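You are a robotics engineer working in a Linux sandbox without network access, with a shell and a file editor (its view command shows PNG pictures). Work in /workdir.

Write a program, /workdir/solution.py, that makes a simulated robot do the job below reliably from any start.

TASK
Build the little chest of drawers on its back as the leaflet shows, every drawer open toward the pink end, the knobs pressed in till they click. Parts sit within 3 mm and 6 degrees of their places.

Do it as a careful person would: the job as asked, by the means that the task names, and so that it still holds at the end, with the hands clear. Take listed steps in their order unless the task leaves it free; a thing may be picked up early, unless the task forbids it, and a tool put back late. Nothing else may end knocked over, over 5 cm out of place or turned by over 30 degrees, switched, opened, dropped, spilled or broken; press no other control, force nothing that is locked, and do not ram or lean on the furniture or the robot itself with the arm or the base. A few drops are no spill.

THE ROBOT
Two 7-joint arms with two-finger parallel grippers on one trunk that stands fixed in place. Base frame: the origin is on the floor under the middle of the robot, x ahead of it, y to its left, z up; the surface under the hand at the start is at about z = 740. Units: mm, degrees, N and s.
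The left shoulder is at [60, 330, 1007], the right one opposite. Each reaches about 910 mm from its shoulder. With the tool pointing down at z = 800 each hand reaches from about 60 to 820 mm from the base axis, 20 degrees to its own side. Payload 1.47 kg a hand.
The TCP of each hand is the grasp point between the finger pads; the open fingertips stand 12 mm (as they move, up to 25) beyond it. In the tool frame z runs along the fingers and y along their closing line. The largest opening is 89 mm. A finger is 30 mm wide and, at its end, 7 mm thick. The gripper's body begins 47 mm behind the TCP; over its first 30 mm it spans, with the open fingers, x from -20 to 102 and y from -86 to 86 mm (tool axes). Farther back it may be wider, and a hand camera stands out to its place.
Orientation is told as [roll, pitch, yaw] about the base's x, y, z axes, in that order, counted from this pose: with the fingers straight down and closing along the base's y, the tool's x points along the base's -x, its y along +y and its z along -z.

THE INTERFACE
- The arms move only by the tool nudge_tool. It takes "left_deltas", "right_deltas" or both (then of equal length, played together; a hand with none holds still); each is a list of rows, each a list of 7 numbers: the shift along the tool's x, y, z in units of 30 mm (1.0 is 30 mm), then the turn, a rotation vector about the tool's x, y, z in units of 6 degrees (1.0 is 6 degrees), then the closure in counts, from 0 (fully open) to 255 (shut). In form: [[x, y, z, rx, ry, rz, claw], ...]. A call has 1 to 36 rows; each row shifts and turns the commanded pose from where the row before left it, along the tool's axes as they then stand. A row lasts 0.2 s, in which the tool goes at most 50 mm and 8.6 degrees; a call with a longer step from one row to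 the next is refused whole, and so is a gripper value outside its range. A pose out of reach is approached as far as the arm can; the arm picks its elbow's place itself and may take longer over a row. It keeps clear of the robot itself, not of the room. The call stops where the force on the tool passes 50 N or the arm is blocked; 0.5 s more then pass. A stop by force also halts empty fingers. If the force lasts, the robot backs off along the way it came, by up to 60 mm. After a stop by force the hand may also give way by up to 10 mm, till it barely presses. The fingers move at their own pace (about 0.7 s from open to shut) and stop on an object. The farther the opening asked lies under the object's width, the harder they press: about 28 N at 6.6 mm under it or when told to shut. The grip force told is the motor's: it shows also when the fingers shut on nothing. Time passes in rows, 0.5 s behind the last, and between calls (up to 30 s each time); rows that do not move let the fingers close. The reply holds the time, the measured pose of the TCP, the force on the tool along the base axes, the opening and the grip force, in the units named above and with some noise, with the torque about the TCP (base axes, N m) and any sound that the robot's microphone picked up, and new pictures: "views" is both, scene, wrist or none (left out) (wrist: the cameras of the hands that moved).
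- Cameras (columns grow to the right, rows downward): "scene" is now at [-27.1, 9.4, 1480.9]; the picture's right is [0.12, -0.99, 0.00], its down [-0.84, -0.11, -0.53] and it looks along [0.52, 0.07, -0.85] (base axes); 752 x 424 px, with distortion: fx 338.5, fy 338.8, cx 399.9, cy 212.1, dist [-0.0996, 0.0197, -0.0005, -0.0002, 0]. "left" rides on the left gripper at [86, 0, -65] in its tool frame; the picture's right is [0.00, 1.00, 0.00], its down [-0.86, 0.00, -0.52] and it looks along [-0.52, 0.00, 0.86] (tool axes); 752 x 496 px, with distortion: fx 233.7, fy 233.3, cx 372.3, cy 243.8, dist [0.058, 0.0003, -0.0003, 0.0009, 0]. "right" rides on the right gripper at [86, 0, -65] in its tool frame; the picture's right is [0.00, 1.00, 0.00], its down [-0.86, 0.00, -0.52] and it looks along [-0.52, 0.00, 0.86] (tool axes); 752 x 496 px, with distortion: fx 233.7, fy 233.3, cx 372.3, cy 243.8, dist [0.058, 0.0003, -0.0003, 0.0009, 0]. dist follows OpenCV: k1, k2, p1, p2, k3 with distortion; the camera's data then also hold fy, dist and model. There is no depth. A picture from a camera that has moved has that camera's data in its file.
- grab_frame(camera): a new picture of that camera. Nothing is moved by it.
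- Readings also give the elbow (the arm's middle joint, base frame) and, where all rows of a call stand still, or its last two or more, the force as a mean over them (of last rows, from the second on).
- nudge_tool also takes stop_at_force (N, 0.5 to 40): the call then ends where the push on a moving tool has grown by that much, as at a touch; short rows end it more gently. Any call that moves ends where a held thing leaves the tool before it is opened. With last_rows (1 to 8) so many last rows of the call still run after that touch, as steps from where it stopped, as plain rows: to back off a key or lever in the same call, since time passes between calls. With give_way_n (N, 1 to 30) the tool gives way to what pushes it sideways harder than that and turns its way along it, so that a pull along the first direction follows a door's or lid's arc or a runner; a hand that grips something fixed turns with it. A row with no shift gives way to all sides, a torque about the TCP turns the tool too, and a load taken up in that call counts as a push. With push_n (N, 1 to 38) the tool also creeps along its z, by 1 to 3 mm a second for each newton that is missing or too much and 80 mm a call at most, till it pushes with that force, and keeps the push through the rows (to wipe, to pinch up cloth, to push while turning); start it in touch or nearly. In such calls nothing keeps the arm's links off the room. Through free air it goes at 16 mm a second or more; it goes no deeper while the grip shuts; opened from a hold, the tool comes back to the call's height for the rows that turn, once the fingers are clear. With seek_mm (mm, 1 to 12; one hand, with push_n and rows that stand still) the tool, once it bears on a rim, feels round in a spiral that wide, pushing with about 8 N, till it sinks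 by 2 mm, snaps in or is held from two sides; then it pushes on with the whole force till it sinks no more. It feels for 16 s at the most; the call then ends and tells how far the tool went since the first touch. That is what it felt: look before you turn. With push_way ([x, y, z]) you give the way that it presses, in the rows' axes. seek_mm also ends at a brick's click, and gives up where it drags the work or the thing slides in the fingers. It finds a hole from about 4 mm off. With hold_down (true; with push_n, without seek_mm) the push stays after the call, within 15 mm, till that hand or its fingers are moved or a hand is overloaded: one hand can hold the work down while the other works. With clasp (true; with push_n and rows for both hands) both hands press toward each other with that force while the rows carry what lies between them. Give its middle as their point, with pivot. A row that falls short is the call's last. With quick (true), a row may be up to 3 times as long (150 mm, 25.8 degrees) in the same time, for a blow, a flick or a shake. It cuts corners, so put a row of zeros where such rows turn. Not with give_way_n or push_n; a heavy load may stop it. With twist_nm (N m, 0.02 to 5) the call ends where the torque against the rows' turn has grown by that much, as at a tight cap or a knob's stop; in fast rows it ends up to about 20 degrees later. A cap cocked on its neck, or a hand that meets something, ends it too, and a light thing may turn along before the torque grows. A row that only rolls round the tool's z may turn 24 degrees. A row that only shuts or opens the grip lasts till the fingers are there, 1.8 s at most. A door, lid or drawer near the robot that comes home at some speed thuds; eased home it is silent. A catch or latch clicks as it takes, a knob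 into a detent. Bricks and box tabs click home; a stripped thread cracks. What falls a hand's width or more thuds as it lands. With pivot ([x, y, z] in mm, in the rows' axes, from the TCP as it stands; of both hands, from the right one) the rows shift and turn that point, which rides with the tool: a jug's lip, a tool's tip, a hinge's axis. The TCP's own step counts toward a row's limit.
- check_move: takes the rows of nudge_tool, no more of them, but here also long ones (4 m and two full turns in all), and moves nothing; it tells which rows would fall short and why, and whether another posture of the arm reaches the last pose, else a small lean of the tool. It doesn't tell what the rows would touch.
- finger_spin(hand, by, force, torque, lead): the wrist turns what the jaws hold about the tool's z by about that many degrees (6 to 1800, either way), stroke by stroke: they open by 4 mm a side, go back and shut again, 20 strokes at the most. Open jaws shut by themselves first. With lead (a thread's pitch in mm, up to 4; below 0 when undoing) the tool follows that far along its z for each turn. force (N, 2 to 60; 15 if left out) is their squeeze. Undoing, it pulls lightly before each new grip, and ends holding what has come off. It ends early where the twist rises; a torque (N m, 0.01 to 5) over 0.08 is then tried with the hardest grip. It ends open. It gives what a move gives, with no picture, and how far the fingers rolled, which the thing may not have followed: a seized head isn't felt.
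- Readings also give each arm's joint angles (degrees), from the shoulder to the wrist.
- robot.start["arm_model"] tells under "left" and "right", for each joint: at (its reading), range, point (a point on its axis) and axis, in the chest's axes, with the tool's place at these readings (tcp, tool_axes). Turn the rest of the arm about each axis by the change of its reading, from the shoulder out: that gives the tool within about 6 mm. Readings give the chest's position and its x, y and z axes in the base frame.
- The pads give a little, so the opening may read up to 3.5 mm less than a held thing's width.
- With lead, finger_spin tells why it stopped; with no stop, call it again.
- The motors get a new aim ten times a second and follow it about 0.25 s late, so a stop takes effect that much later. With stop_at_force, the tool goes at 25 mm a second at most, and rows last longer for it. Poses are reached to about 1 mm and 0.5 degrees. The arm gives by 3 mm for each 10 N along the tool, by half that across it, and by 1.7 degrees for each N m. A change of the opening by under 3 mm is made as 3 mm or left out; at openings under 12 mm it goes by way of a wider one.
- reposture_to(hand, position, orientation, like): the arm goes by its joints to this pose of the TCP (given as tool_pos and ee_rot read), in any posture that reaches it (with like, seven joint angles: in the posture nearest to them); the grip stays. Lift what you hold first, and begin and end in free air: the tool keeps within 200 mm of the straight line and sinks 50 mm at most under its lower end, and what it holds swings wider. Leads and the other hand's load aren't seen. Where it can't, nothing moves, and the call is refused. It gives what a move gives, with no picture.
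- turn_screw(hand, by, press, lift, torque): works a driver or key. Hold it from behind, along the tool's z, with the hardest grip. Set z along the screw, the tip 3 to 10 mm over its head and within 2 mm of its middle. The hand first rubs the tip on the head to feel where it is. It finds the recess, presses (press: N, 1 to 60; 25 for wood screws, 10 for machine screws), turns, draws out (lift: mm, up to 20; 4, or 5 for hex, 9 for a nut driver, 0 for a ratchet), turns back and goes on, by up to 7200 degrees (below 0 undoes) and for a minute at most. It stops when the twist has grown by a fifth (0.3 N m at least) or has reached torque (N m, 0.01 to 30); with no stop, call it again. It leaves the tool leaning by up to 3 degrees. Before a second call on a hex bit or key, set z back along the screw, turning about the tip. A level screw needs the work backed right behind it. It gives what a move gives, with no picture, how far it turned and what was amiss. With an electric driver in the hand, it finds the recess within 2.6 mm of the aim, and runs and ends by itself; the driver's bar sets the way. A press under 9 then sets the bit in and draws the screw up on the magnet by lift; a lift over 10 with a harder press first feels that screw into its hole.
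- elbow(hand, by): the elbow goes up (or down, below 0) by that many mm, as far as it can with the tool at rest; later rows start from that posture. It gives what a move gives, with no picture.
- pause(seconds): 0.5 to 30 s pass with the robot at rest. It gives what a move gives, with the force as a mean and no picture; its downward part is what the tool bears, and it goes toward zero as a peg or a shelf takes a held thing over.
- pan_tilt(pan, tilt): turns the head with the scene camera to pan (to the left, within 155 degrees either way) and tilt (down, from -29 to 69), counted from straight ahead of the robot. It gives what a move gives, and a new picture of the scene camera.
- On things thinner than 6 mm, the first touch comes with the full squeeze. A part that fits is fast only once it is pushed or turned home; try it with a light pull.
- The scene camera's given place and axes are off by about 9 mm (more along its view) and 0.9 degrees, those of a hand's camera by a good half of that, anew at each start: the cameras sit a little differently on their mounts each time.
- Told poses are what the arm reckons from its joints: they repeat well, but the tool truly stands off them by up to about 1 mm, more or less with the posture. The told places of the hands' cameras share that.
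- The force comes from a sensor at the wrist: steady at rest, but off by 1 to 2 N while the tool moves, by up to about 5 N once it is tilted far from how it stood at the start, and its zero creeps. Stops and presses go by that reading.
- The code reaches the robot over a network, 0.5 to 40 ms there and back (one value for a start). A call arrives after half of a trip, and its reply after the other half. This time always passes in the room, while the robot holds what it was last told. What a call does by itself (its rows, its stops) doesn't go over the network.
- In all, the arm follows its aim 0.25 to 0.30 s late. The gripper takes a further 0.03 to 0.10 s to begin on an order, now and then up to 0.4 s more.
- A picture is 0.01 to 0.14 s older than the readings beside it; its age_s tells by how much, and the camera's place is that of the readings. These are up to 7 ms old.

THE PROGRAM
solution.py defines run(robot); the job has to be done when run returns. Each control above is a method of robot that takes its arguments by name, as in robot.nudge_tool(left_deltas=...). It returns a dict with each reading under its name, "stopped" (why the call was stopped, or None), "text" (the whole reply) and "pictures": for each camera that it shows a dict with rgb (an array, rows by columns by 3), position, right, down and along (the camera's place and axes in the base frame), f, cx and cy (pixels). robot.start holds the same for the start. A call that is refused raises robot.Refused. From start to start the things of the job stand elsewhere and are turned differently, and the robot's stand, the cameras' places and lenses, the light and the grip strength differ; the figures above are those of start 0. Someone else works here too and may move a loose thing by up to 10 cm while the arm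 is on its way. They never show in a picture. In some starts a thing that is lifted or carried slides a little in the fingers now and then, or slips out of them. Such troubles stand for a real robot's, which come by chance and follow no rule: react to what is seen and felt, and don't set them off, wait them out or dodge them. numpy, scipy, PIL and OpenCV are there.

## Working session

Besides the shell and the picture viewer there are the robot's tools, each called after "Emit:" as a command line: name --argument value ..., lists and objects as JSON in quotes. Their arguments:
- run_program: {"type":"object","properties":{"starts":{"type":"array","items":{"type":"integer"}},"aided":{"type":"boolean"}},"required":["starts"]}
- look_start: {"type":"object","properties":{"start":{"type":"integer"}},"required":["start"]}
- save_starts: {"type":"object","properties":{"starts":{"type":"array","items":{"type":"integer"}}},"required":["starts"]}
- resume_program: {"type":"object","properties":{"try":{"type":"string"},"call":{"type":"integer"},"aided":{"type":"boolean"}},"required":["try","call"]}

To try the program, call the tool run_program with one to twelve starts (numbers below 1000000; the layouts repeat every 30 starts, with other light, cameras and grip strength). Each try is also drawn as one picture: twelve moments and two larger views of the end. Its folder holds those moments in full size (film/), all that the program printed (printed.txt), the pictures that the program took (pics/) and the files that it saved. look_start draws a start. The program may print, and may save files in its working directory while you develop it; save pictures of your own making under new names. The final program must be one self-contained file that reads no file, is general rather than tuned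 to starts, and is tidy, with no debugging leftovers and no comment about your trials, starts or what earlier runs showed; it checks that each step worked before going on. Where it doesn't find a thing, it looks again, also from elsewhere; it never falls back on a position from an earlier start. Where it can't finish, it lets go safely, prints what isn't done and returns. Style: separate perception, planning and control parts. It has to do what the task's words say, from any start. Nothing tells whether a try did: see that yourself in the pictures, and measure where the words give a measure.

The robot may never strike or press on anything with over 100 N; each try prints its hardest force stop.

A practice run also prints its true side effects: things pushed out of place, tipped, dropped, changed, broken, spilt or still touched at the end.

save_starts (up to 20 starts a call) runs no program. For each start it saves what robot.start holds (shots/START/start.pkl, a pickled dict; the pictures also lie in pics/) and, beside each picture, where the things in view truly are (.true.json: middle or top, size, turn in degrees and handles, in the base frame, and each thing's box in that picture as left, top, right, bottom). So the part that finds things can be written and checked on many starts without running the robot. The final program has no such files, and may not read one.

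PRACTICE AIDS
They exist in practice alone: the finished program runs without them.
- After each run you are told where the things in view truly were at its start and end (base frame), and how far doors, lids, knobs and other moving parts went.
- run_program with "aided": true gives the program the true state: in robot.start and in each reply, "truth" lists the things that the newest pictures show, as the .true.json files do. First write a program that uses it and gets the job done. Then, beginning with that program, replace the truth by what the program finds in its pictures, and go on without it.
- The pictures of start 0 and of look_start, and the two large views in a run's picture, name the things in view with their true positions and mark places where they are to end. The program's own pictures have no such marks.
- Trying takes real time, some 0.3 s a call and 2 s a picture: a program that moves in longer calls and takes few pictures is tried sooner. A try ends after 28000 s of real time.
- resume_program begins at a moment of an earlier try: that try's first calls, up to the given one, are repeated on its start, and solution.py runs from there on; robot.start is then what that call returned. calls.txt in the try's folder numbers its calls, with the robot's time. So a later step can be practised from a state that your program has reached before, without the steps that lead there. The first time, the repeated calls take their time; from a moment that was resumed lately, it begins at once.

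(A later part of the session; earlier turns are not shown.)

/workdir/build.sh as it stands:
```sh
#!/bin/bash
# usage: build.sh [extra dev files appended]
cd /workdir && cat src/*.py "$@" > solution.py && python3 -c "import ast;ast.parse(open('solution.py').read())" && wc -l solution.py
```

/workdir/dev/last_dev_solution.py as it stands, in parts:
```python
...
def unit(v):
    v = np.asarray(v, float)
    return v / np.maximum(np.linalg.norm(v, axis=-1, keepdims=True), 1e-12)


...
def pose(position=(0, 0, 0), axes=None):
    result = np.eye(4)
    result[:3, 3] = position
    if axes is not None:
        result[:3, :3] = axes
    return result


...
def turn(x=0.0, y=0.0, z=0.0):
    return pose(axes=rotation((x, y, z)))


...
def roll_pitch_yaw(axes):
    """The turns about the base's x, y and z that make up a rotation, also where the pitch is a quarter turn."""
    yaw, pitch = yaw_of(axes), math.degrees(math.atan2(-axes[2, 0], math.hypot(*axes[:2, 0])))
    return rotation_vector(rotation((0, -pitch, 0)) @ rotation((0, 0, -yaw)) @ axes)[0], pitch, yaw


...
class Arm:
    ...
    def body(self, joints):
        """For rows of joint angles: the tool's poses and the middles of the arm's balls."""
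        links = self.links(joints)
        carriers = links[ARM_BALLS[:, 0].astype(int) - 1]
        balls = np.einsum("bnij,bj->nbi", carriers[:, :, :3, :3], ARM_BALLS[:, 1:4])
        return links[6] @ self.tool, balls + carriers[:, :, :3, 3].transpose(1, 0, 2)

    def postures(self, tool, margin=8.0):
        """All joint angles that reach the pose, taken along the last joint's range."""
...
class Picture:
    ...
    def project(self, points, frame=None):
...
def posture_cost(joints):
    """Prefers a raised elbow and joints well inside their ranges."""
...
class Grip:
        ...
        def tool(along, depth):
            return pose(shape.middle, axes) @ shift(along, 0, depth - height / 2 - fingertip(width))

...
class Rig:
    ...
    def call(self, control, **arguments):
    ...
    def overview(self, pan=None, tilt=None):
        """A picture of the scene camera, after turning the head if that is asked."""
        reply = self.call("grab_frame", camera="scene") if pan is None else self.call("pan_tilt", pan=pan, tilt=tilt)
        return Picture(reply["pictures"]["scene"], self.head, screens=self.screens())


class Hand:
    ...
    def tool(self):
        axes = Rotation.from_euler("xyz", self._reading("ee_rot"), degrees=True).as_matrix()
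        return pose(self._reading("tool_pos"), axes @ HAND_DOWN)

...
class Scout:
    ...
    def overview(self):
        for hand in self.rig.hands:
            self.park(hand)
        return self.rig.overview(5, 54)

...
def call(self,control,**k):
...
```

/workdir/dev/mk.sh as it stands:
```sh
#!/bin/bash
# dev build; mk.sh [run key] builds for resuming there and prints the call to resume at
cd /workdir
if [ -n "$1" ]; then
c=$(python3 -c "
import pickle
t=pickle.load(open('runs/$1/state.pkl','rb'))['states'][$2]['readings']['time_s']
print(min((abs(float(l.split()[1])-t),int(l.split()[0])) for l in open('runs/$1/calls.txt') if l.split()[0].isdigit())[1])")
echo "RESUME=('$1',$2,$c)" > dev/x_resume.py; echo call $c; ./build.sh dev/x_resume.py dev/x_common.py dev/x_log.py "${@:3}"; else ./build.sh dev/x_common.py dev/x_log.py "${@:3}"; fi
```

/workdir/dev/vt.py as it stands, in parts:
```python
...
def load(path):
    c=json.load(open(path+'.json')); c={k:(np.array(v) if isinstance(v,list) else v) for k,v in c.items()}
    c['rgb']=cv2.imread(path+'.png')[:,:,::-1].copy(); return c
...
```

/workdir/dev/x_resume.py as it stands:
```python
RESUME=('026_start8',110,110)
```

Emit:
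run_program --starts '[1,0,2,5]'

```text
start 1: the program ran to its end; ended at 6 s after 3 calls; force stops 0; side effects: none; picture: runs/033_start1/film.png
truly, at the start (base frame, mm): gold chest back middle [430.0, 156.0, 748.0], turned -86.0 degrees; blue chest sleeve middle [401.0, 349.0, 770.0], turned 172.0 degrees; two-slot divider middle [539.0, 300.0, 776.0], turned -90.0 degrees; one-slot divider middle [576.0, 300.0, 776.0], turned -90.0 degrees; one-slot divider middle [612.0, 300.0, 776.0], turned -90.0 degrees; pink little drawer middle [315.0, 1.0, 770.0], turned -156.0 degrees; pink little drawer middle [421.0, 21.0, 770.0], turned -106.0 degrees; white little drawer middle [344.0, -109.0, 770.0], turned -88.0 degrees; white little drawer middle [434.0, -92.0, 770.0], turned 135.0 degrees; teal little drawer middle [318.0, -200.0, 770.0], turned 155.0 degrees; teal little drawer middle [522.0, -158.0, 770.0], turned -90.0 degrees; drawer knob middle [561.0, -85.0, 747.0], turned 39.0 degrees; drawer knob middle [502.0, -215.0, 747.0], turned -73.0 degrees; drawer knob middle [638.0, 33.0, 747.0], turned -69.0 degrees; drawer knob middle [649.0, -244.0, 747.0], turned -175.0 degrees; drawer knob middle [635.0, 119.0, 747.0], turned 162.0 degrees
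truly, at the end (base frame, mm): gold chest back middle [430.0, 156.0, 748.0], turned -86.0 degrees; blue chest sleeve middle [401.0, 349.0, 770.0], turned 172.0 degrees; two-slot divider middle [539.0, 300.0, 776.0], turned -90.0 degrees; one-slot divider middle [576.0, 300.0, 776.0], turned -90.0 degrees; one-slot divider middle [612.0, 300.0, 776.0], turned -90.0 degrees; pink little drawer middle [315.0, 1.0, 770.0], turned -156.0 degrees; pink little drawer middle [421.0, 21.0, 770.0], turned -106.0 degrees; white little drawer middle [344.0, -109.0, 770.0], turned -88.0 degrees; white little drawer middle [434.0, -92.0, 770.0], turned 135.0 degrees; teal little drawer middle [318.0, -200.0, 770.0], turned 155.0 degrees; teal little drawer middle [522.0, -158.0, 770.0], turned -90.0 degrees; drawer knob middle [561.0, -85.0, 747.0], turned 39.0 degrees; drawer knob middle [502.0, -215.0, 747.0], turned -73.0 degrees; drawer knob middle [638.0, 33.0, 747.0], turned -69.0 degrees; drawer knob middle [649.0, -244.0, 747.0], turned -175.0 degrees; drawer knob middle [635.0, 119.0, 747.0], turned 162.0 degrees

start 0: the program ran to its end; ended at 6 s after 3 calls; force stops 0; side effects: none; picture: runs/033_start0/film.png
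truly, at the start (base frame, mm): gold chest back middle [485.0, 115.0, 748.0], turned 147.0 degrees; blue chest sleeve middle [322.0, 336.0, 770.0], turned -142.0 degrees; two-slot divider middle [489.0, 300.0, 776.0], turned -90.0 degrees; one-slot divider middle [526.0, 300.0, 776.0], turned -90.0 degrees; one-slot divider middle [562.0, 300.0, 776.0], turned -90.0 degrees; pink little drawer middle [292.0, -9.0, 770.0], turned -82.0 degrees; pink little drawer middle [409.0, -35.0, 770.0], turned -97.0 degrees; white little drawer middle [340.0, -88.0, 770.0], turned -92.0 degrees; white little drawer middle [432.0, -114.0, 770.0], turned -87.0 degrees; teal little drawer middle [345.0, -237.0, 770.0], turned 164.0 degrees; teal little drawer middle [415.0, -198.0, 770.0], turned -96.0 degrees; drawer knob middle [450.0, -252.0, 747.0], turned 172.0 degrees; drawer knob middle [580.0, -211.0, 747.0], turned 40.0 degrees; drawer knob middle [498.0, -49.0, 747.0], turned -121.0 degrees; drawer knob middle [595.0, -277.0, 747.0], turned 161.0 degrees; drawer knob middle [481.0, -97.0, 747.0], turned 3.0 degrees
truly, at the end (base frame, mm): gold chest back middle [485.0, 115.0, 748.0], turned 147.0 degrees; blue chest sleeve middle [322.0, 336.0, 770.0], turned -142.0 degrees; two-slot divider middle [489.0, 300.0, 776.0], turned -90.0 degrees; one-slot divider middle [526.0, 300.0, 776.0], turned -90.0 degrees; one-slot divider middle [562.0, 300.0, 776.0], turned -90.0 degrees; pink little drawer middle [292.0, -9.0, 770.0], turned -82.0 degrees; pink little drawer middle [409.0, -35.0, 770.0], turned -97.0 degrees; white little drawer middle [340.0, -88.0, 770.0], turned -92.0 degrees; white little drawer middle [432.0, -114.0, 770.0], turned -87.0 degrees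; teal little drawer middle [345.0, -237.0, 770.0], turned 164.0 degrees; teal little drawer middle [415.0, -198.0, 770.0], turned -96.0 degrees; drawer knob middle [450.0, -252.0, 747.0], turned 172.0 degrees; drawer knob middle [580.0, -211.0, 747.0], turned 40.0 degrees; drawer knob middle [498.0, -49.0, 747.0], turned -121.0 degrees; drawer knob middle [595.0, -277.0, 747.0], turned 161.0 degrees; drawer knob middle [481.0, -97.0, 747.0], turned 3.0 degrees

start 2: the program ran to its end; ended at 6 s after 3 calls; force stops 0; side effects: none; picture: runs/033_start2/film.png
truly, at the start (base frame, mm): gold chest back middle [548.0, 158.0, 748.0], turned 17.0 degrees; blue chest sleeve middle [506.0, 391.0, 770.0], turned -142.0 degrees; two-slot divider middle [639.0, 350.0, 776.0], turned -90.0 degrees; one-slot divider middle [676.0, 350.0, 776.0], turned -90.0 degrees; one-slot divider middle [712.0, 350.0, 776.0], turned -90.0 degrees; pink little drawer middle [411.0, 109.0, 770.0], turned -63.0 degrees; pink little drawer middle [567.0, 11.0, 770.0], turned 57.0 degrees; white little drawer middle [412.0, -2.0, 770.0], turned -179.0 degrees; white little drawer middle [524.0, -84.0, 770.0], turned 49.0 degrees; teal little drawer middle [476.0, -208.0, 770.0], turned 96.0 degrees; teal little drawer middle [576.0, -165.0, 770.0], turned -73.0 degrees; drawer knob middle [613.0, -76.0, 747.0], turned 45.0 degrees; drawer knob middle [765.0, -149.0, 747.0], turned -47.0 degrees; drawer knob middle [725.0, -63.0, 747.0], turned 20.0 degrees; drawer knob middle [795.0, -195.0, 747.0], turned 70.0 degrees; drawer knob middle [715.0, -216.0, 747.0], turned -120.0 degrees
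truly, at the end (base frame, mm): gold chest back middle [548.0, 158.0, 748.0], turned 17.0 degrees; blue chest sleeve middle [506.0, 391.0, 770.0], turned -142.0 degrees; two-slot divider middle [639.0, 350.0, 776.0], turned -90.0 degrees; one-slot divider middle [676.0, 350.0, 776.0], turned -90.0 degrees; one-slot divider middle [712.0, 350.0, 776.0], turned -90.0 degrees; pink little drawer middle [411.0, 109.0, 770.0], turned -63.0 degrees; pink little drawer middle [567.0, 11.0, 770.0], turned 57.0 degrees; white little drawer middle [412.0, -2.0, 770.0], turned -179.0 degrees; white little drawer middle [524.0, -84.0, 770.0], turned 49.0 degrees; teal little drawer middle [476.0, -208.0, 770.0], turned 96.0 degrees; teal little drawer middle [576.0, -165.0, 770.0], turned -73.0 degrees; drawer knob middle [613.0, -76.0, 747.0], turned 45.0 degrees; drawer knob middle [765.0, -149.0, 747.0], turned -47.0 degrees; drawer knob middle [725.0, -63.0, 747.0], turned 20.0 degrees; drawer knob middle [795.0, -195.0, 747.0], turned 70.0 degrees; drawer knob middle [715.0, -216.0, 747.0], turned -120.0 degrees

start 5: the program ran to its end; ended at 6 s after 3 calls; force stops 0; side effects: none; picture: runs/033_start5/film.png
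truly, at the start (base frame, mm): gold chest back middle [520.0, 100.0, 748.0], turned -107.0 degrees; blue chest sleeve middle [408.0, 307.0, 770.0], turned -73.0 degrees; two-slot divider middle [539.0, 300.0, 776.0], turned -90.0 degrees; one-slot divider middle [576.0, 300.0, 776.0], turned -90.0 degrees; one-slot divider middle [612.0, 300.0, 776.0], turned -90.0 degrees; pink little drawer middle [384.0, 11.0, 770.0], turned -122.0 degrees; pink little drawer middle [473.0, -39.0, 770.0], turned 79.0 degrees; white little drawer middle [310.0, -64.0, 770.0], turned 173.0 degrees; white little drawer middle [433.0, -122.0, 770.0], turned -90.0 degrees; teal little drawer middle [429.0, -268.0, 770.0], turned 175.0 degrees; teal little drawer middle [512.0, -181.0, 770.0], turned 119.0 degrees; drawer knob middle [531.0, -54.0, 747.0], turned 21.0 degrees; drawer knob middle [519.0, -262.0, 747.0], turned 19.0 degrees; drawer knob middle [636.0, -240.0, 747.0], turned 1.0 degrees; drawer knob middle [521.0, -120.0, 747.0], turned 50.0 degrees; drawer knob middle [661.0, -201.0, 747.0], turned 57.0 degrees
truly, at the end (base frame, mm): gold chest back middle [520.0, 100.0, 748.0], turned -107.0 degrees; blue chest sleeve middle [408.0, 307.0, 770.0], turned -73.0 degrees; two-slot divider middle [539.0, 300.0, 776.0], turned -90.0 degrees; one-slot divider middle [576.0, 300.0, 776.0], turned -90.0 degrees; one-slot divider middle [612.0, 300.0, 776.0], turned -90.0 degrees; pink little drawer middle [384.0, 11.0, 770.0], turned -122.0 degrees; pink little drawer middle [473.0, -39.0, 770.0], turned 79.0 degrees; white little drawer middle [310.0, -64.0, 770.0], turned 173.0 degrees; white little drawer middle [433.0, -122.0, 770.0], turned -90.0 degrees; teal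 little drawer middle [429.0, -268.0, 770.0], turned 175.0 degrees; teal little drawer middle [512.0, -181.0, 770.0], turned 119.0 degrees; drawer knob middle [531.0, -54.0, 747.0], turned 21.0 degrees; drawer knob middle [519.0, -262.0, 747.0], turned 19.0 degrees; drawer knob middle [636.0, -240.0, 747.0], turned 1.0 degrees; drawer knob middle [521.0, -120.0, 747.0], turned 50.0 degrees; drawer knob middle [661.0, -201.0, 747.0], turned 57.0 degrees
```

```bash
cd /workdir; dev/mk.sh; python3 - <<'E'
import cv2,glob,numpy as np
rows=[]
for s in (1,0,2,5):
    f=[x for x in sorted(glob.glob(f'runs/033_start{s}/pics/*scene.png')) if '000' not in x]
    rows.append(np.hstack([cv2.resize(cv2.imread(x),None,fx=.7,fy=.7) for x in f]))
cv2.imwrite('v/a.png',np.vstack(rows))
E
```

```text
2860 solution.py
```

View /workdir/v/a.png

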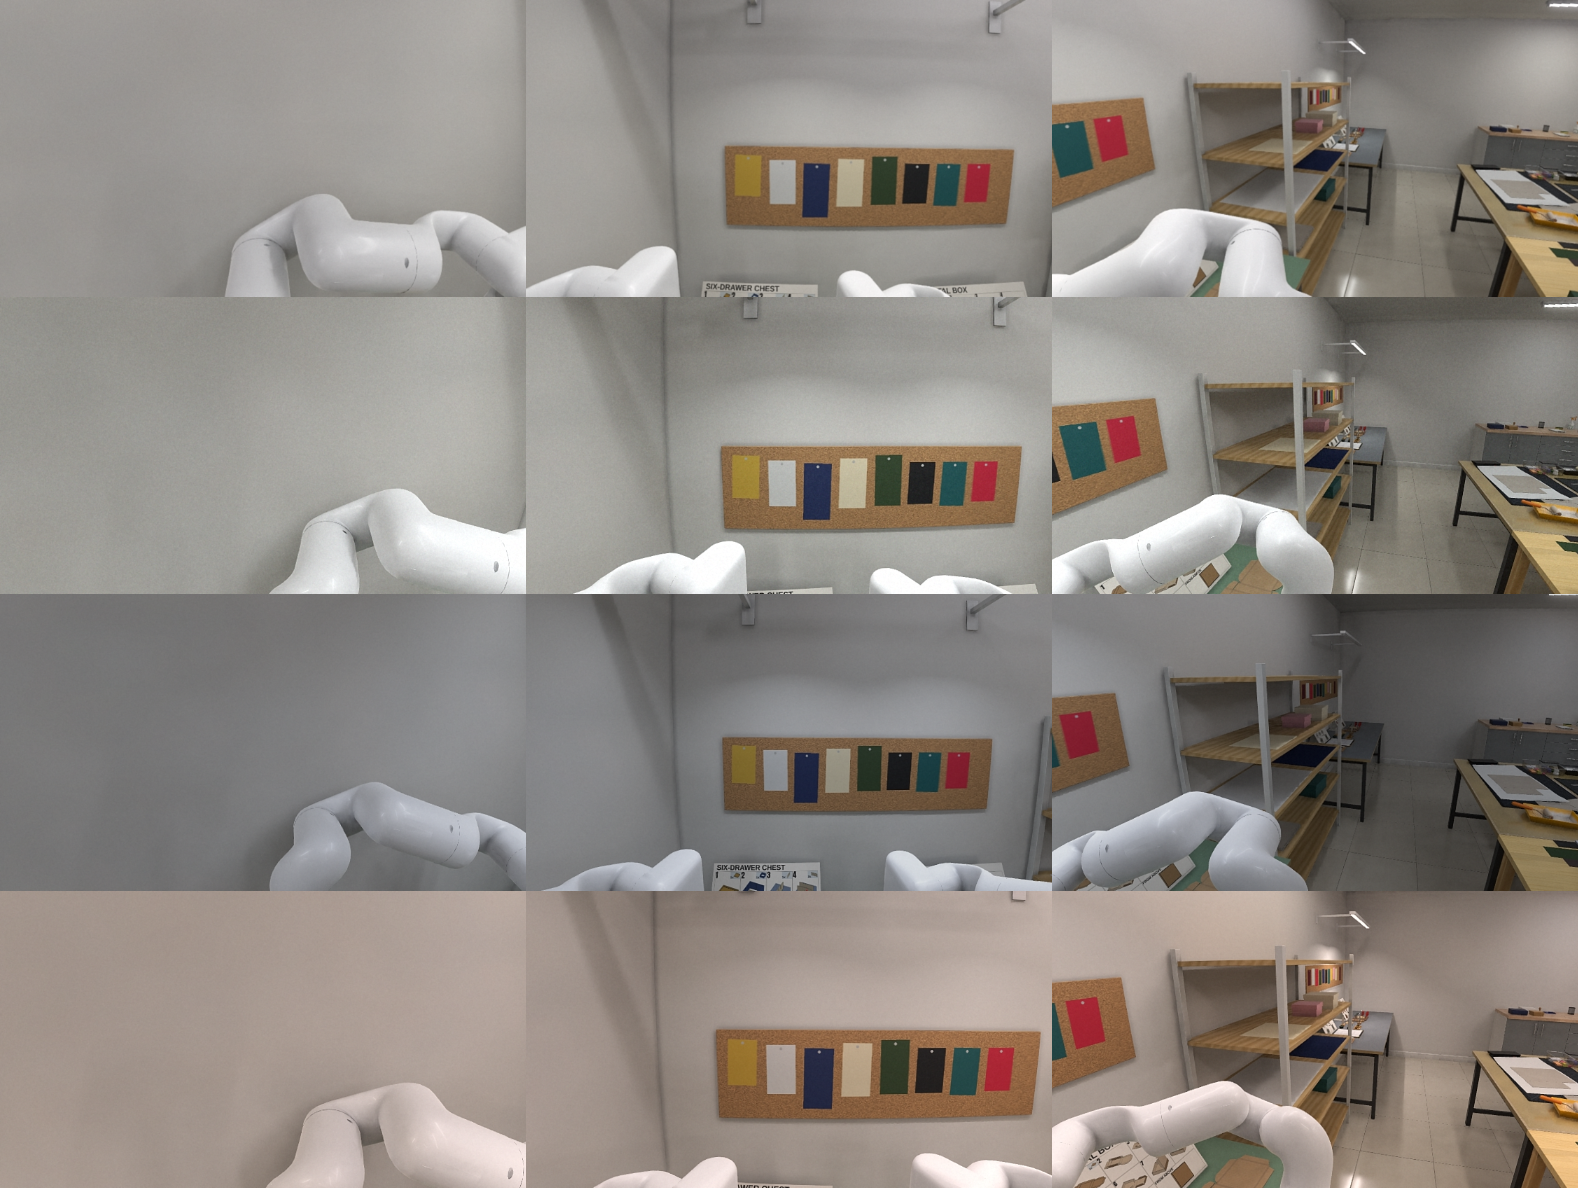

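```bash
cd /workdir; cat > dev/xe.py <<'E'
def _exp(self):
    h=self.rig.hands[0];rig=self.rig
    def go(q):
        T=h.arm.body(np.array(q,float))[0][0]
        r=rig.call("reposture_to", hand='left', position=[float(v) for v in T[:3,3]], orientation=[float(v) for v in roll_pitch_yaw(T[:3,:3]@HAND_DOWN)], like=[float(v) for v in q])
        print(np.round(q),'->',h.joints,h.tool[:3,3],r['time_s'],r['stopped'],h.force)
        return r
    rig.overview(35,35)
    a,b=np.array([75.66,38.94,-74.05,94.12,38.36,76.81,144.]),np.array([-1.67,-48.29,2.36,135.19,1.77,93.08,-90.])
    go([40,-12,-13,113,-3,78,-60]);go([40,-12,-13,113,-3,78,30]);go([50,10,-48,108,26,82,66])
    for s in (2/3,1):
        r=go(a+(b-a)*s);rig.overview()
        if r['stopped']: print(r['text'])
    go(a+(b-a)*2/3);go(a+(b-a)/3);rig.overview()
    return False
Job.build=_exp
Job.clear_away=lambda s:None
E
dev/mk.sh "" "" dev/xe.py
```

```text
2877 solution.py
```

Emit:
run_program --starts '[1]' --aided true

```text
start 1: the program ran to its end; ended at 16 s after 11 calls; force stops 0; side effects: none; picture: runs/034_start1/film.png
truly, at the start (base frame, mm): gold chest back middle [430.0, 156.0, 748.0], turned -86.0 degrees; blue chest sleeve middle [401.0, 349.0, 770.0], turned 172.0 degrees; two-slot divider middle [539.0, 300.0, 776.0], turned -90.0 degrees; one-slot divider middle [576.0, 300.0, 776.0], turned -90.0 degrees; one-slot divider middle [612.0, 300.0, 776.0], turned -90.0 degrees; pink little drawer middle [315.0, 1.0, 770.0], turned -156.0 degrees; pink little drawer middle [421.0, 21.0, 770.0], turned -106.0 degrees; white little drawer middle [344.0, -109.0, 770.0], turned -88.0 degrees; white little drawer middle [434.0, -92.0, 770.0], turned 135.0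 degrees; teal little drawer middle [318.0, -200.0, 770.0], turned 155.0 degrees; teal little drawer middle [522.0, -158.0, 770.0], turned -90.0 degrees; drawer knob middle [561.0, -85.0, 747.0], turned 39.0 degrees; drawer knob middle [502.0, -215.0, 747.0], turned -73.0 degrees; drawer knob middle [638.0, 33.0, 747.0], turned -69.0 degrees; drawer knob middle [649.0, -244.0, 747.0], turned -175.0 degrees; drawer knob middle [635.0, 119.0, 747.0], turned 162.0 degrees
truly, at the end (base frame, mm): gold chest back middle [430.0, 156.0, 748.0], turned -86.0 degrees; blue chest sleeve middle [401.0, 349.0, 770.0], turned 172.0 degrees; two-slot divider middle [539.0, 300.0, 776.0], turned -90.0 degrees; one-slot divider middle [576.0, 300.0, 776.0], turned -90.0 degrees; one-slot divider middle [612.0, 300.0, 776.0], turned -90.0 degrees; pink little drawer middle [315.0, 1.0, 770.0], turned -156.0 degrees; pink little drawer middle [421.0, 21.0, 770.0], turned -106.0 degrees; white little drawer middle [344.0, -109.0, 770.0], turned -88.0 degrees; white little drawer middle [434.0, -92.0, 770.0], turned 135.0 degrees; teal little drawer middle [318.0, -200.0, 770.0], turned 155.0 degrees; teal little drawer middle [522.0, -158.0, 770.0], turned -90.0 degrees; drawer knob middle [561.0, -85.0, 747.0], turned 39.0 degrees; drawer knob middle [502.0, -215.0, 747.0], turned -73.0 degrees; drawer knob middle [638.0, 33.0, 747.0], turned -69.0 degrees; drawer knob middle [649.0, -244.0, 747.0], turned -175.0 degrees; drawer knob middle [635.0, 119.0, 747.0], turned 162.0 degrees
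[ 40 -12 -13 113  -3  78 -60] -> [ 40.  -11.8 -13.  112.8  -3.   78.3 -60.1] [ 441.9  149.9 1067. ] 4.2 None [0.  0.1 0. ]
[ 40 -12 -13 113  -3  78  30] -> [ 35.2 -12.   -8.6 113.2  -2.3  77.8  29.3] [ 441.6  149.5 1067.2] 6.7 None [-0.1  0.2  0. ]
[ 50  10 -48 108  26  82  66] -> [ 46.9   9.5 -44.7 108.   25.4  81.8  66.7] [497.1 213.3 968.9] 8.2 None [ 0.4 -0.3 -0.1]
[ 24. -19. -23. 122.  14.  88. -12.] -> [ 24.3 -19.3 -22.9 121.9  13.8  87.3 -11.7] [ 396.4  261.  1051.3] 10.4 None [ 0.2 -0.2  0.2]
[ -2. -48.   2. 135.   2.  93. -90.] -> [ 17.7 -19.1 -16.5 122.3  14.6  88.1 -16.8] [ 391.2  260.1 1050.5] 12.6 stopped (left hand): the arm was blocked; the commanded pose is now the measured one [ 0.2 -0.3 -0.1]
time_s: 12.6
left_tool_pos: [391.2, 260.1, 1050.5]
left_ee_rot: [22.4, -5.9, 161.4]
left_force: [0.2, -0.3, -0.1]
left_wrist_torque: [0.04, 0.03, -0.03]
left_opening: 88.9
left_finger_force: 0.1
left_joint angles: [17.7, -19.1, -16.5, 122.3, 14.6, 88.1, -16.8]
left_elbow: [18.0, 359.0, 1300.0]
right_tool_pos: [449.8, -108.2, 994.1]
right_ee_rot: [0.0, 0.0, 0.0]
right_force: [0.1, 0.0, 0.1]
right_wrist_torque: [0.01, 0.01, -0.01]
right_opening: 88.9
right_finger_force: 0.1
right_joint angles: [27.6, -4.9, 1.9, 118.0, 0.2, 67.0, -150.5]
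right_elbow: [83.2, -315.9, 1303.0]
the left forearm leant on something, up to 59 N
chest position: [0.2, -0.0, 1006.9]
chest axes: [[1.0, 0.0, 0.0], [0.0, 1.0, -0.0001], [0.0, 0.0001, 1.0]]
head pan, tilt: [35.0, 35.1]
hardest press of base, trunk or arm so far: 59 N
stops so far: 1
stopped (left hand): the arm was blocked; the commanded pose is now the measured one
[ 24. -19. -23. 122.  14.  88. -12.] -> [ 23.8 -19.2 -23.  121.5  14.2  87.7 -12.2] [ 396.7  263.4 1053.8] 13.5 None [ 0.1 -0.3 -0.1]
[ 50.  10. -49. 108.  26.  82.  66.] -> [ 47.5   9.5 -46.  107.9  25.7  82.1  66.3] [498.4 217.2 971.9] 15.8 None [ 0.  -0.3  0.1]
Not built in: sleeve, pink drawer, pink drawer, teal drawer, teal drawer, white drawer, white drawer, long divider, cross divider, cross divider, knob, knob, knob, knob, knob, knob
```

```bash
cd /workdir; ls runs/034_start1/pics/*scene.png; python3 - <<'E'
import cv2,glob,numpy as np
f=[x for x in sorted(glob.glob(f'runs/034_start1/pics/*scene.png')) if '000' not in x]
im=[cv2.imread(x) for x in f]
cv2.imwrite('v/a.png',np.vstack([np.hstack(im[:2]),np.hstack(im[2:4])]))
E
```

```text
runs/034_start1/pics/000_scene.png
runs/034_start1/pics/001_scene.png
runs/034_start1/pics/007_scene.png
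runs/034_start1/pics/009_scene.png
runs/034_start1/pics/012_scene.png
```

View /workdir/v/a.png

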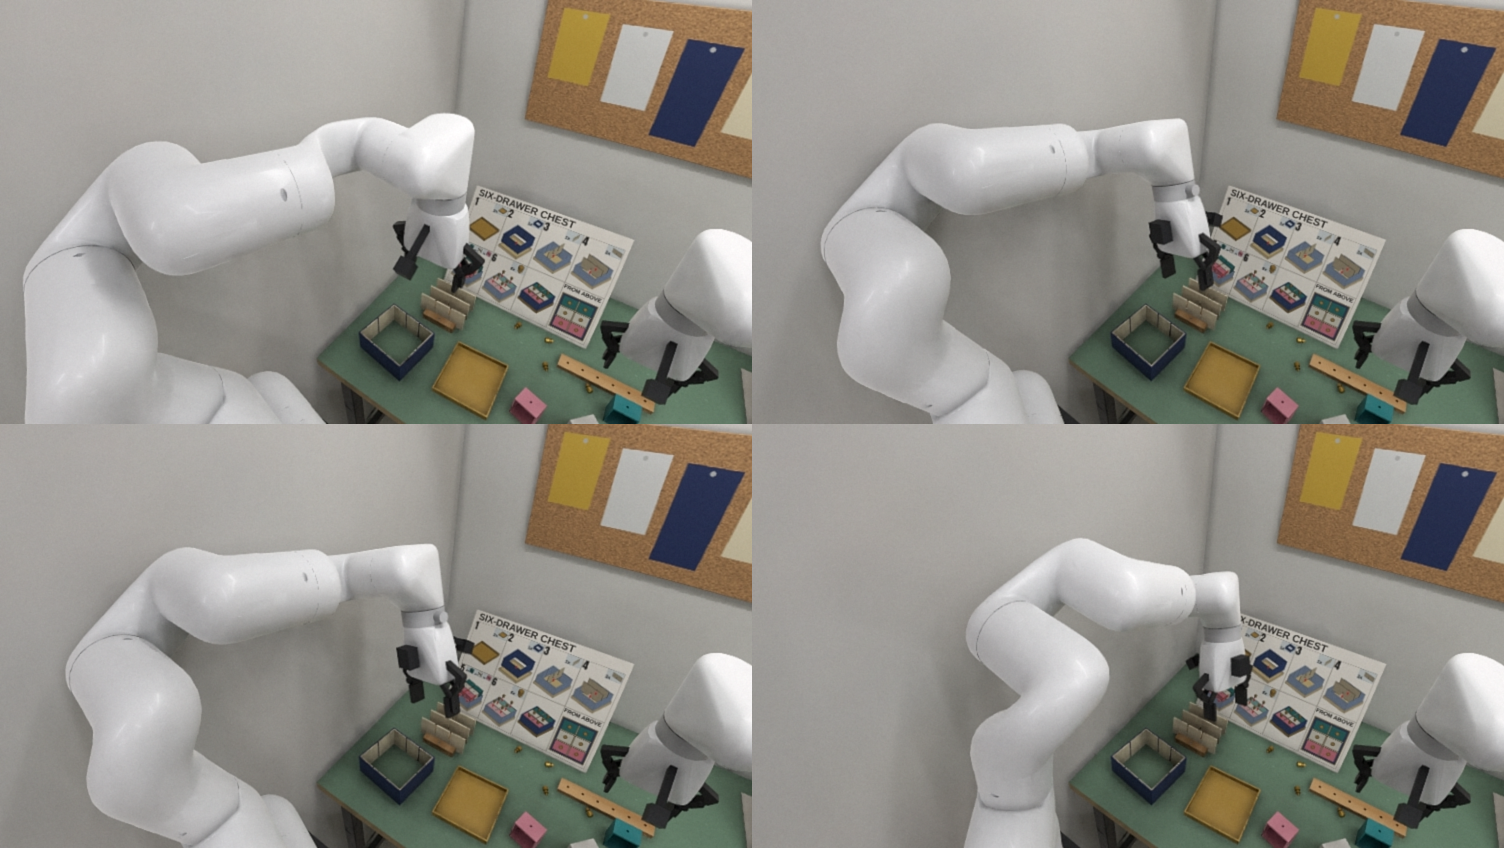

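```bash
cd /workdir; ls runs/034_start1/film; cat runs/034_start1/calls.txt; python3 - <<'E'
import cv2,glob,numpy as np
f=sorted(glob.glob(f'runs/034_start1/film/*.png'))
im=[cv2.resize(cv2.imread(x),(752,424)) for x in f[6:12]]
cv2.imwrite('v/a.png',np.vstack([np.hstack(im[:2]),np.hstack(im[2:4]),np.hstack(im[4:6])]))
E
```

```text
00_0s.png
01_1s.png
02_1s.png
03_7s.png
04_7s.png
05_10s.png
06_10s.png
07_13s.png
08_13s.png
09_16s.png
10_16s.png
11_16s.png
1 1.4 s pan_tilt
2 4.2 s reposture_to
3 6.7 s reposture_to
4 8.2 s reposture_to
5 10.4 s reposture_to
6 10.5 s grab_frame
7 12.6 s reposture_to
8 12.6 s grab_frame
9 13.5 s reposture_to
10 15.8 s reposture_to
11 15.8 s grab_frame
```

View /workdir/v/a.png

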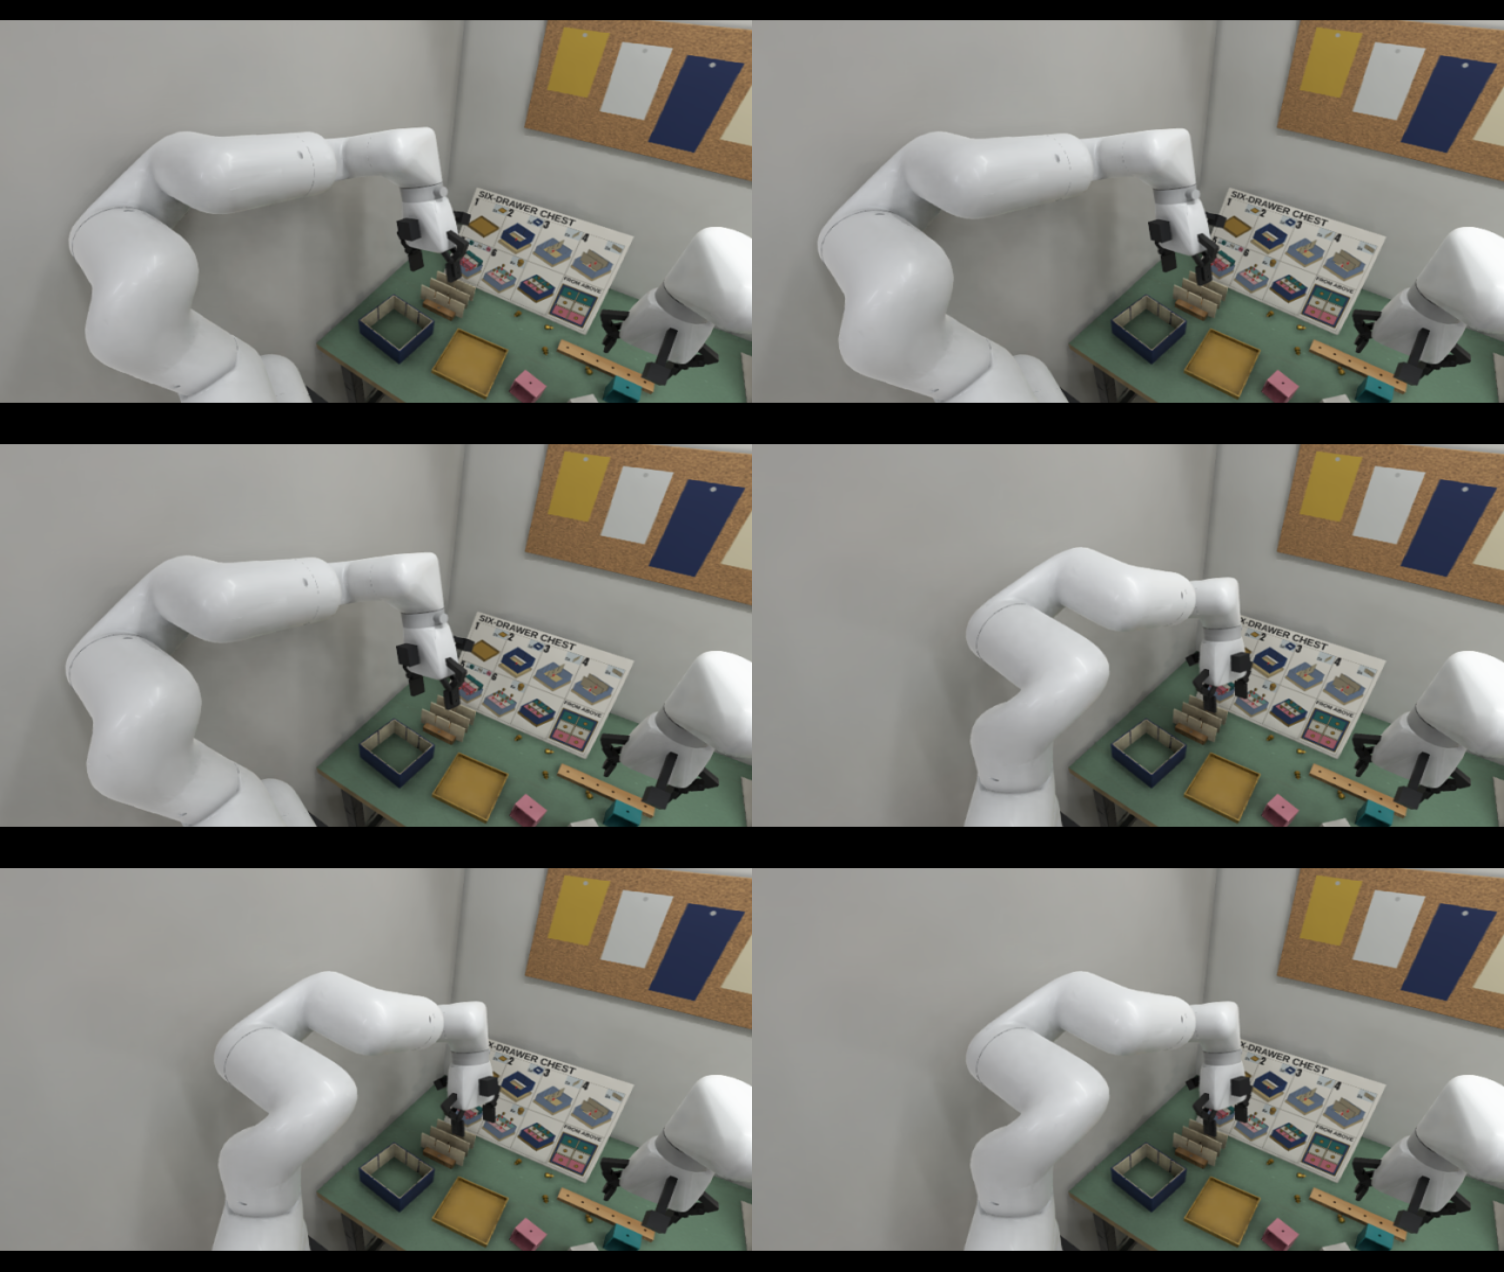

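```bash
cd /workdir; cat > dev/xe.py <<'E'
def _exp(self):
    h=self.rig.hands[0];rig=self.rig
    def go(q):
        T=h.arm.body(np.array(q,float))[0][0]
        r=rig.call("reposture_to", hand='left', position=[float(v) for v in T[:3,3]], orientation=[float(v) for v in roll_pitch_yaw(T[:3,:3]@HAND_DOWN)], like=[float(v) for v in q])
        return r
    out=[]
    rig.overview(25,42)
    for q in ([30,-12,-13,113,-3,78,-120],[25,0,-13,105,45,40,-120],[25,10,-13,95,90,40,-120],[25,10,-13,95,135,40,-120],[25,10,-13,95,60,40,-120],[25,10,-13,95,-30,40,-120],[25,10,-13,95,-80,20,-120]):
        try: r=go(q)
        except Failed as e: print(e);continue
        p=rig.overview();im=p.rgb.copy();print(h.joints,r['stopped'])
        for b,rad in zip(h.arm.body(h.joints)[1][0],ARM_BALLS[:,4]):
            d=unit(b-p.eye);u=unit(np.cross(d,UP));v=np.cross(d,u);a=np.radians(np.arange(0,360,6))[:,None]
            cv2.polylines(im,[p.project(b+rad*(u*np.cos(a)+v*np.sin(a))).round().astype(np.int32)],True,(255,0,0))
        out.append(im)
    pickle.dump(out,open('ims.pkl','wb'))
    return False
Job.build=_exp
Job.clear_away=lambda s:None
E
dev/mk.sh "" "" dev/xe.py
```

```text
2880 solution.py
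```

Emit:
run_program --starts '[1]' --aided true

```text
start 1: the program ran to its end; ended at 15 s after 15 calls; force stops 0; side effects: none; picture: runs/035_start1/film.png
truly, at the start (base frame, mm): gold chest back middle [430.0, 156.0, 748.0], turned -86.0 degrees; blue chest sleeve middle [401.0, 349.0, 770.0], turned 172.0 degrees; two-slot divider middle [539.0, 300.0, 776.0], turned -90.0 degrees; one-slot divider middle [576.0, 300.0, 776.0], turned -90.0 degrees; one-slot divider middle [612.0, 300.0, 776.0], turned -90.0 degrees; pink little drawer middle [315.0, 1.0, 770.0], turned -156.0 degrees; pink little drawer middle [421.0, 21.0, 770.0], turned -106.0 degrees; white little drawer middle [344.0, -109.0, 770.0], turned -88.0 degrees; white little drawer middle [434.0, -92.0, 770.0], turned 135.0 degrees; teal little drawer middle [318.0, -200.0, 770.0], turned 155.0 degrees; teal little drawer middle [522.0, -158.0, 770.0], turned -90.0 degrees; drawer knob middle [561.0, -85.0, 747.0], turned 39.0 degrees; drawer knob middle [502.0, -215.0, 747.0], turned -73.0 degrees; drawer knob middle [638.0, 33.0, 747.0], turned -69.0 degrees; drawer knob middle [649.0, -244.0, 747.0], turned -175.0 degrees; drawer knob middle [635.0, 119.0, 747.0], turned 162.0 degrees
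truly, at the end (base frame, mm): gold chest back middle [430.0, 156.0, 748.0], turned -86.0 degrees; blue chest sleeve middle [401.0, 349.0, 770.0], turned 172.0 degrees; two-slot divider middle [539.0, 300.0, 776.0], turned -90.0 degrees; one-slot divider middle [576.0, 300.0, 776.0], turned -90.0 degrees; one-slot divider middle [612.0, 300.0, 776.0], turned -90.0 degrees; pink little drawer middle [315.0, 1.0, 770.0], turned -156.0 degrees; pink little drawer middle [421.0, 21.0, 770.0], turned -106.0 degrees; white little drawer middle [344.0, -109.0, 770.0], turned -88.0 degrees; white little drawer middle [434.0, -92.0, 770.0], turned 135.0 degrees; teal little drawer middle [318.0, -200.0, 770.0], turned 155.0 degrees; teal little drawer middle [522.0, -158.0, 770.0], turned -90.0 degrees; drawer knob middle [561.0, -85.0, 747.0], turned 39.0 degrees; drawer knob middle [502.0, -215.0, 747.0], turned -73.0 degrees; drawer knob middle [638.0, 33.0, 747.0], turned -69.0 degrees; drawer knob middle [649.0, -244.0, 747.0], turned -175.0 degrees; drawer knob middle [635.0, 119.0, 747.0], turned 162.0 degrees
[  29.1  -11.9  -12.   112.9   -3.    78.1 -119.8] None
[  28.6    0.1  -16.7  104.9   44.9   40.2 -120. ] None
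[  25.6   10.1  -13.8   95.1   90.6   40.4 -120.5] None
[  22.9    9.9  -10.6   95.   134.9   39.8 -120.4] None
[  26.3   10.1  -14.5   95.    60.6   40.3 -120.6] None
[  25.    10.1  -13.1   94.9  -29.5   40.1 -120.4] None
[  23.8   10.   -11.5   94.9  -80.6   20.5 -119.5] None
Not built in: sleeve, pink drawer, pink drawer, teal drawer, teal drawer, white drawer, white drawer, long divider, cross divider, cross divider, knob, knob, knob, knob, knob, knob
```

```bash
cd /workdir; python3 - <<'E'
import cv2,pickle,numpy as np
im=pickle.load(open('runs/035_start1/ims.pkl','rb'));im=[im[k][...,::-1] for k in (0,2,3,len(im)-1)]
cv2.imwrite('v/a.png',np.vstack([np.hstack(im[:2]),np.hstack(im[2:4])]))
E
```

```text
(no output)
```

View /workdir/v/a.png

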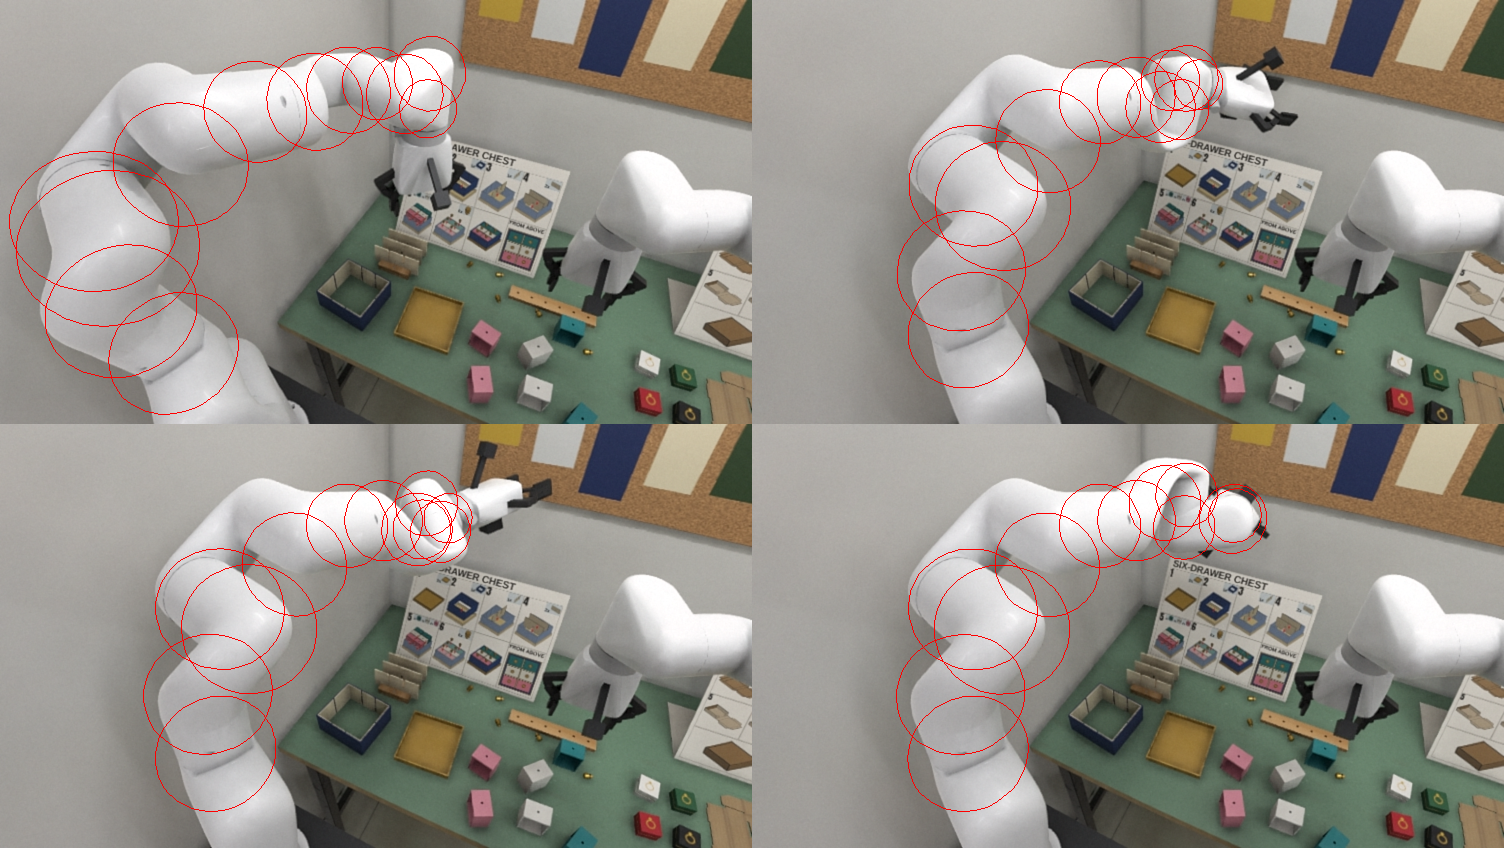

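```bash
cd /workdir; cat > dev/xe.py <<'E'
def _exp(self):
    rig=self.rig;out=[]
    def go(h,q=None,T=None):
        if T is None: T=h.arm.body(np.array(q,float))[0][0]
        else: q=min(h.arm.postures(T),key=lambda q:posture_cost(q[None])[0])
        try: return rig.call("reposture_to", hand=h.side, position=[float(v) for v in T[:3,3]], orientation=[float(v) for v in roll_pitch_yaw(T[:3,:3]@HAND_DOWN)], like=[float(v) for v in q])
        except Failed as e: print(h.side,str(e)[:100])
    def keep(h,d): out.append((h.side,h.joints,{k:v for k,v in d.items() if k!='truth'}))
    L,R=rig.hands
    for h,o,s in ((L,R,1),(R,L,-1)):
        # the other hand's camera looks across
        z=unit(np.array([-0.35,s*1.0,-0.25]));x=unit(UP-z*z[2]);T=pose((430,-s*230,1080),np.array([x,np.cross(z,x),z]).T)@turn(y=40)
        go(o,[0,-20,0,120,0,70,-90*s*0]);go(o,T=T)
        for q,pan in (([0,0,0,100,0,70,-90],35),([45,35,-70,95,60,60,-90],25),([-25,10,30,95,-70,50,-90],35),([60,45,-90,90,130,60,-60],25)):
            q=np.array(q,float)
            if s<0: q[[4,6]]*=1
            go(h,q);print(h.side,h.joints,h.tool[:3,3])
            keep(h,rig.call('pan_tilt',pan=s*pan,tilt=42)['pictures']['scene']);keep(h,rig.call('grab_frame',camera=o.side)['pictures'][o.side])
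        go(h,[0,-20,0,120,0,70,-90])
    pickle.dump(out,open('ims.pkl','wb'))
    return False
Job.build=_exp
Job.clear_away=lambda s:None
E
dev/mk.sh "" "" dev/xe.py; python3 - <<'E'
import pickle
for n in range(30):
    t=pickle.load(open(f'/workdir/shots/{n}/start.pkl','rb'))
    import json,glob
    j=json.load(open(glob.glob(f'/workdir/shots/{n}/pics/*scene.true.json')[0]));j=j['things'] if isinstance(j,dict) else j
    print(n,[x['centre'][:2] for x in j if x['name']=='two-slot divider'],end=';')
E
```

```text
2883 solution.py
0 [[489.0, 300.0]];1 [[539.0, 300.0]];2 [[639.0, 350.0]];3 [[539.0, 300.0]];4 [[589.0, 350.0]];5 [[539.0, 300.0]];6 [[539.0, 300.0]];7 [[489.0, 400.0]];8 [[639.0, 300.0]];9 [[639.0, 300.0]];10 [[589.0, 350.0]];11 [[539.0, 300.0]];12 [[589.0, 400.0]];13 [[489.0, 300.0]];14 [[639.0, 300.0]];15 [[589.0, 350.0]];16 [[489.0, 350.0]];17 [[539.0, 300.0]];18 [[489.0, 400.0]];19 [[589.0, 350.0]];20 [[489.0, 400.0]];21 [[589.0, 400.0]];22 [[589.0, 400.0]];23 [[489.0, 300.0]];24 [[589.0, 300.0]];25 [[489.0, 300.0]];26 [[539.0, 300.0]];27 [[489.0, 300.0]];28 [[539.0, 300.0]];29 [[639.0, 400.0]];
```

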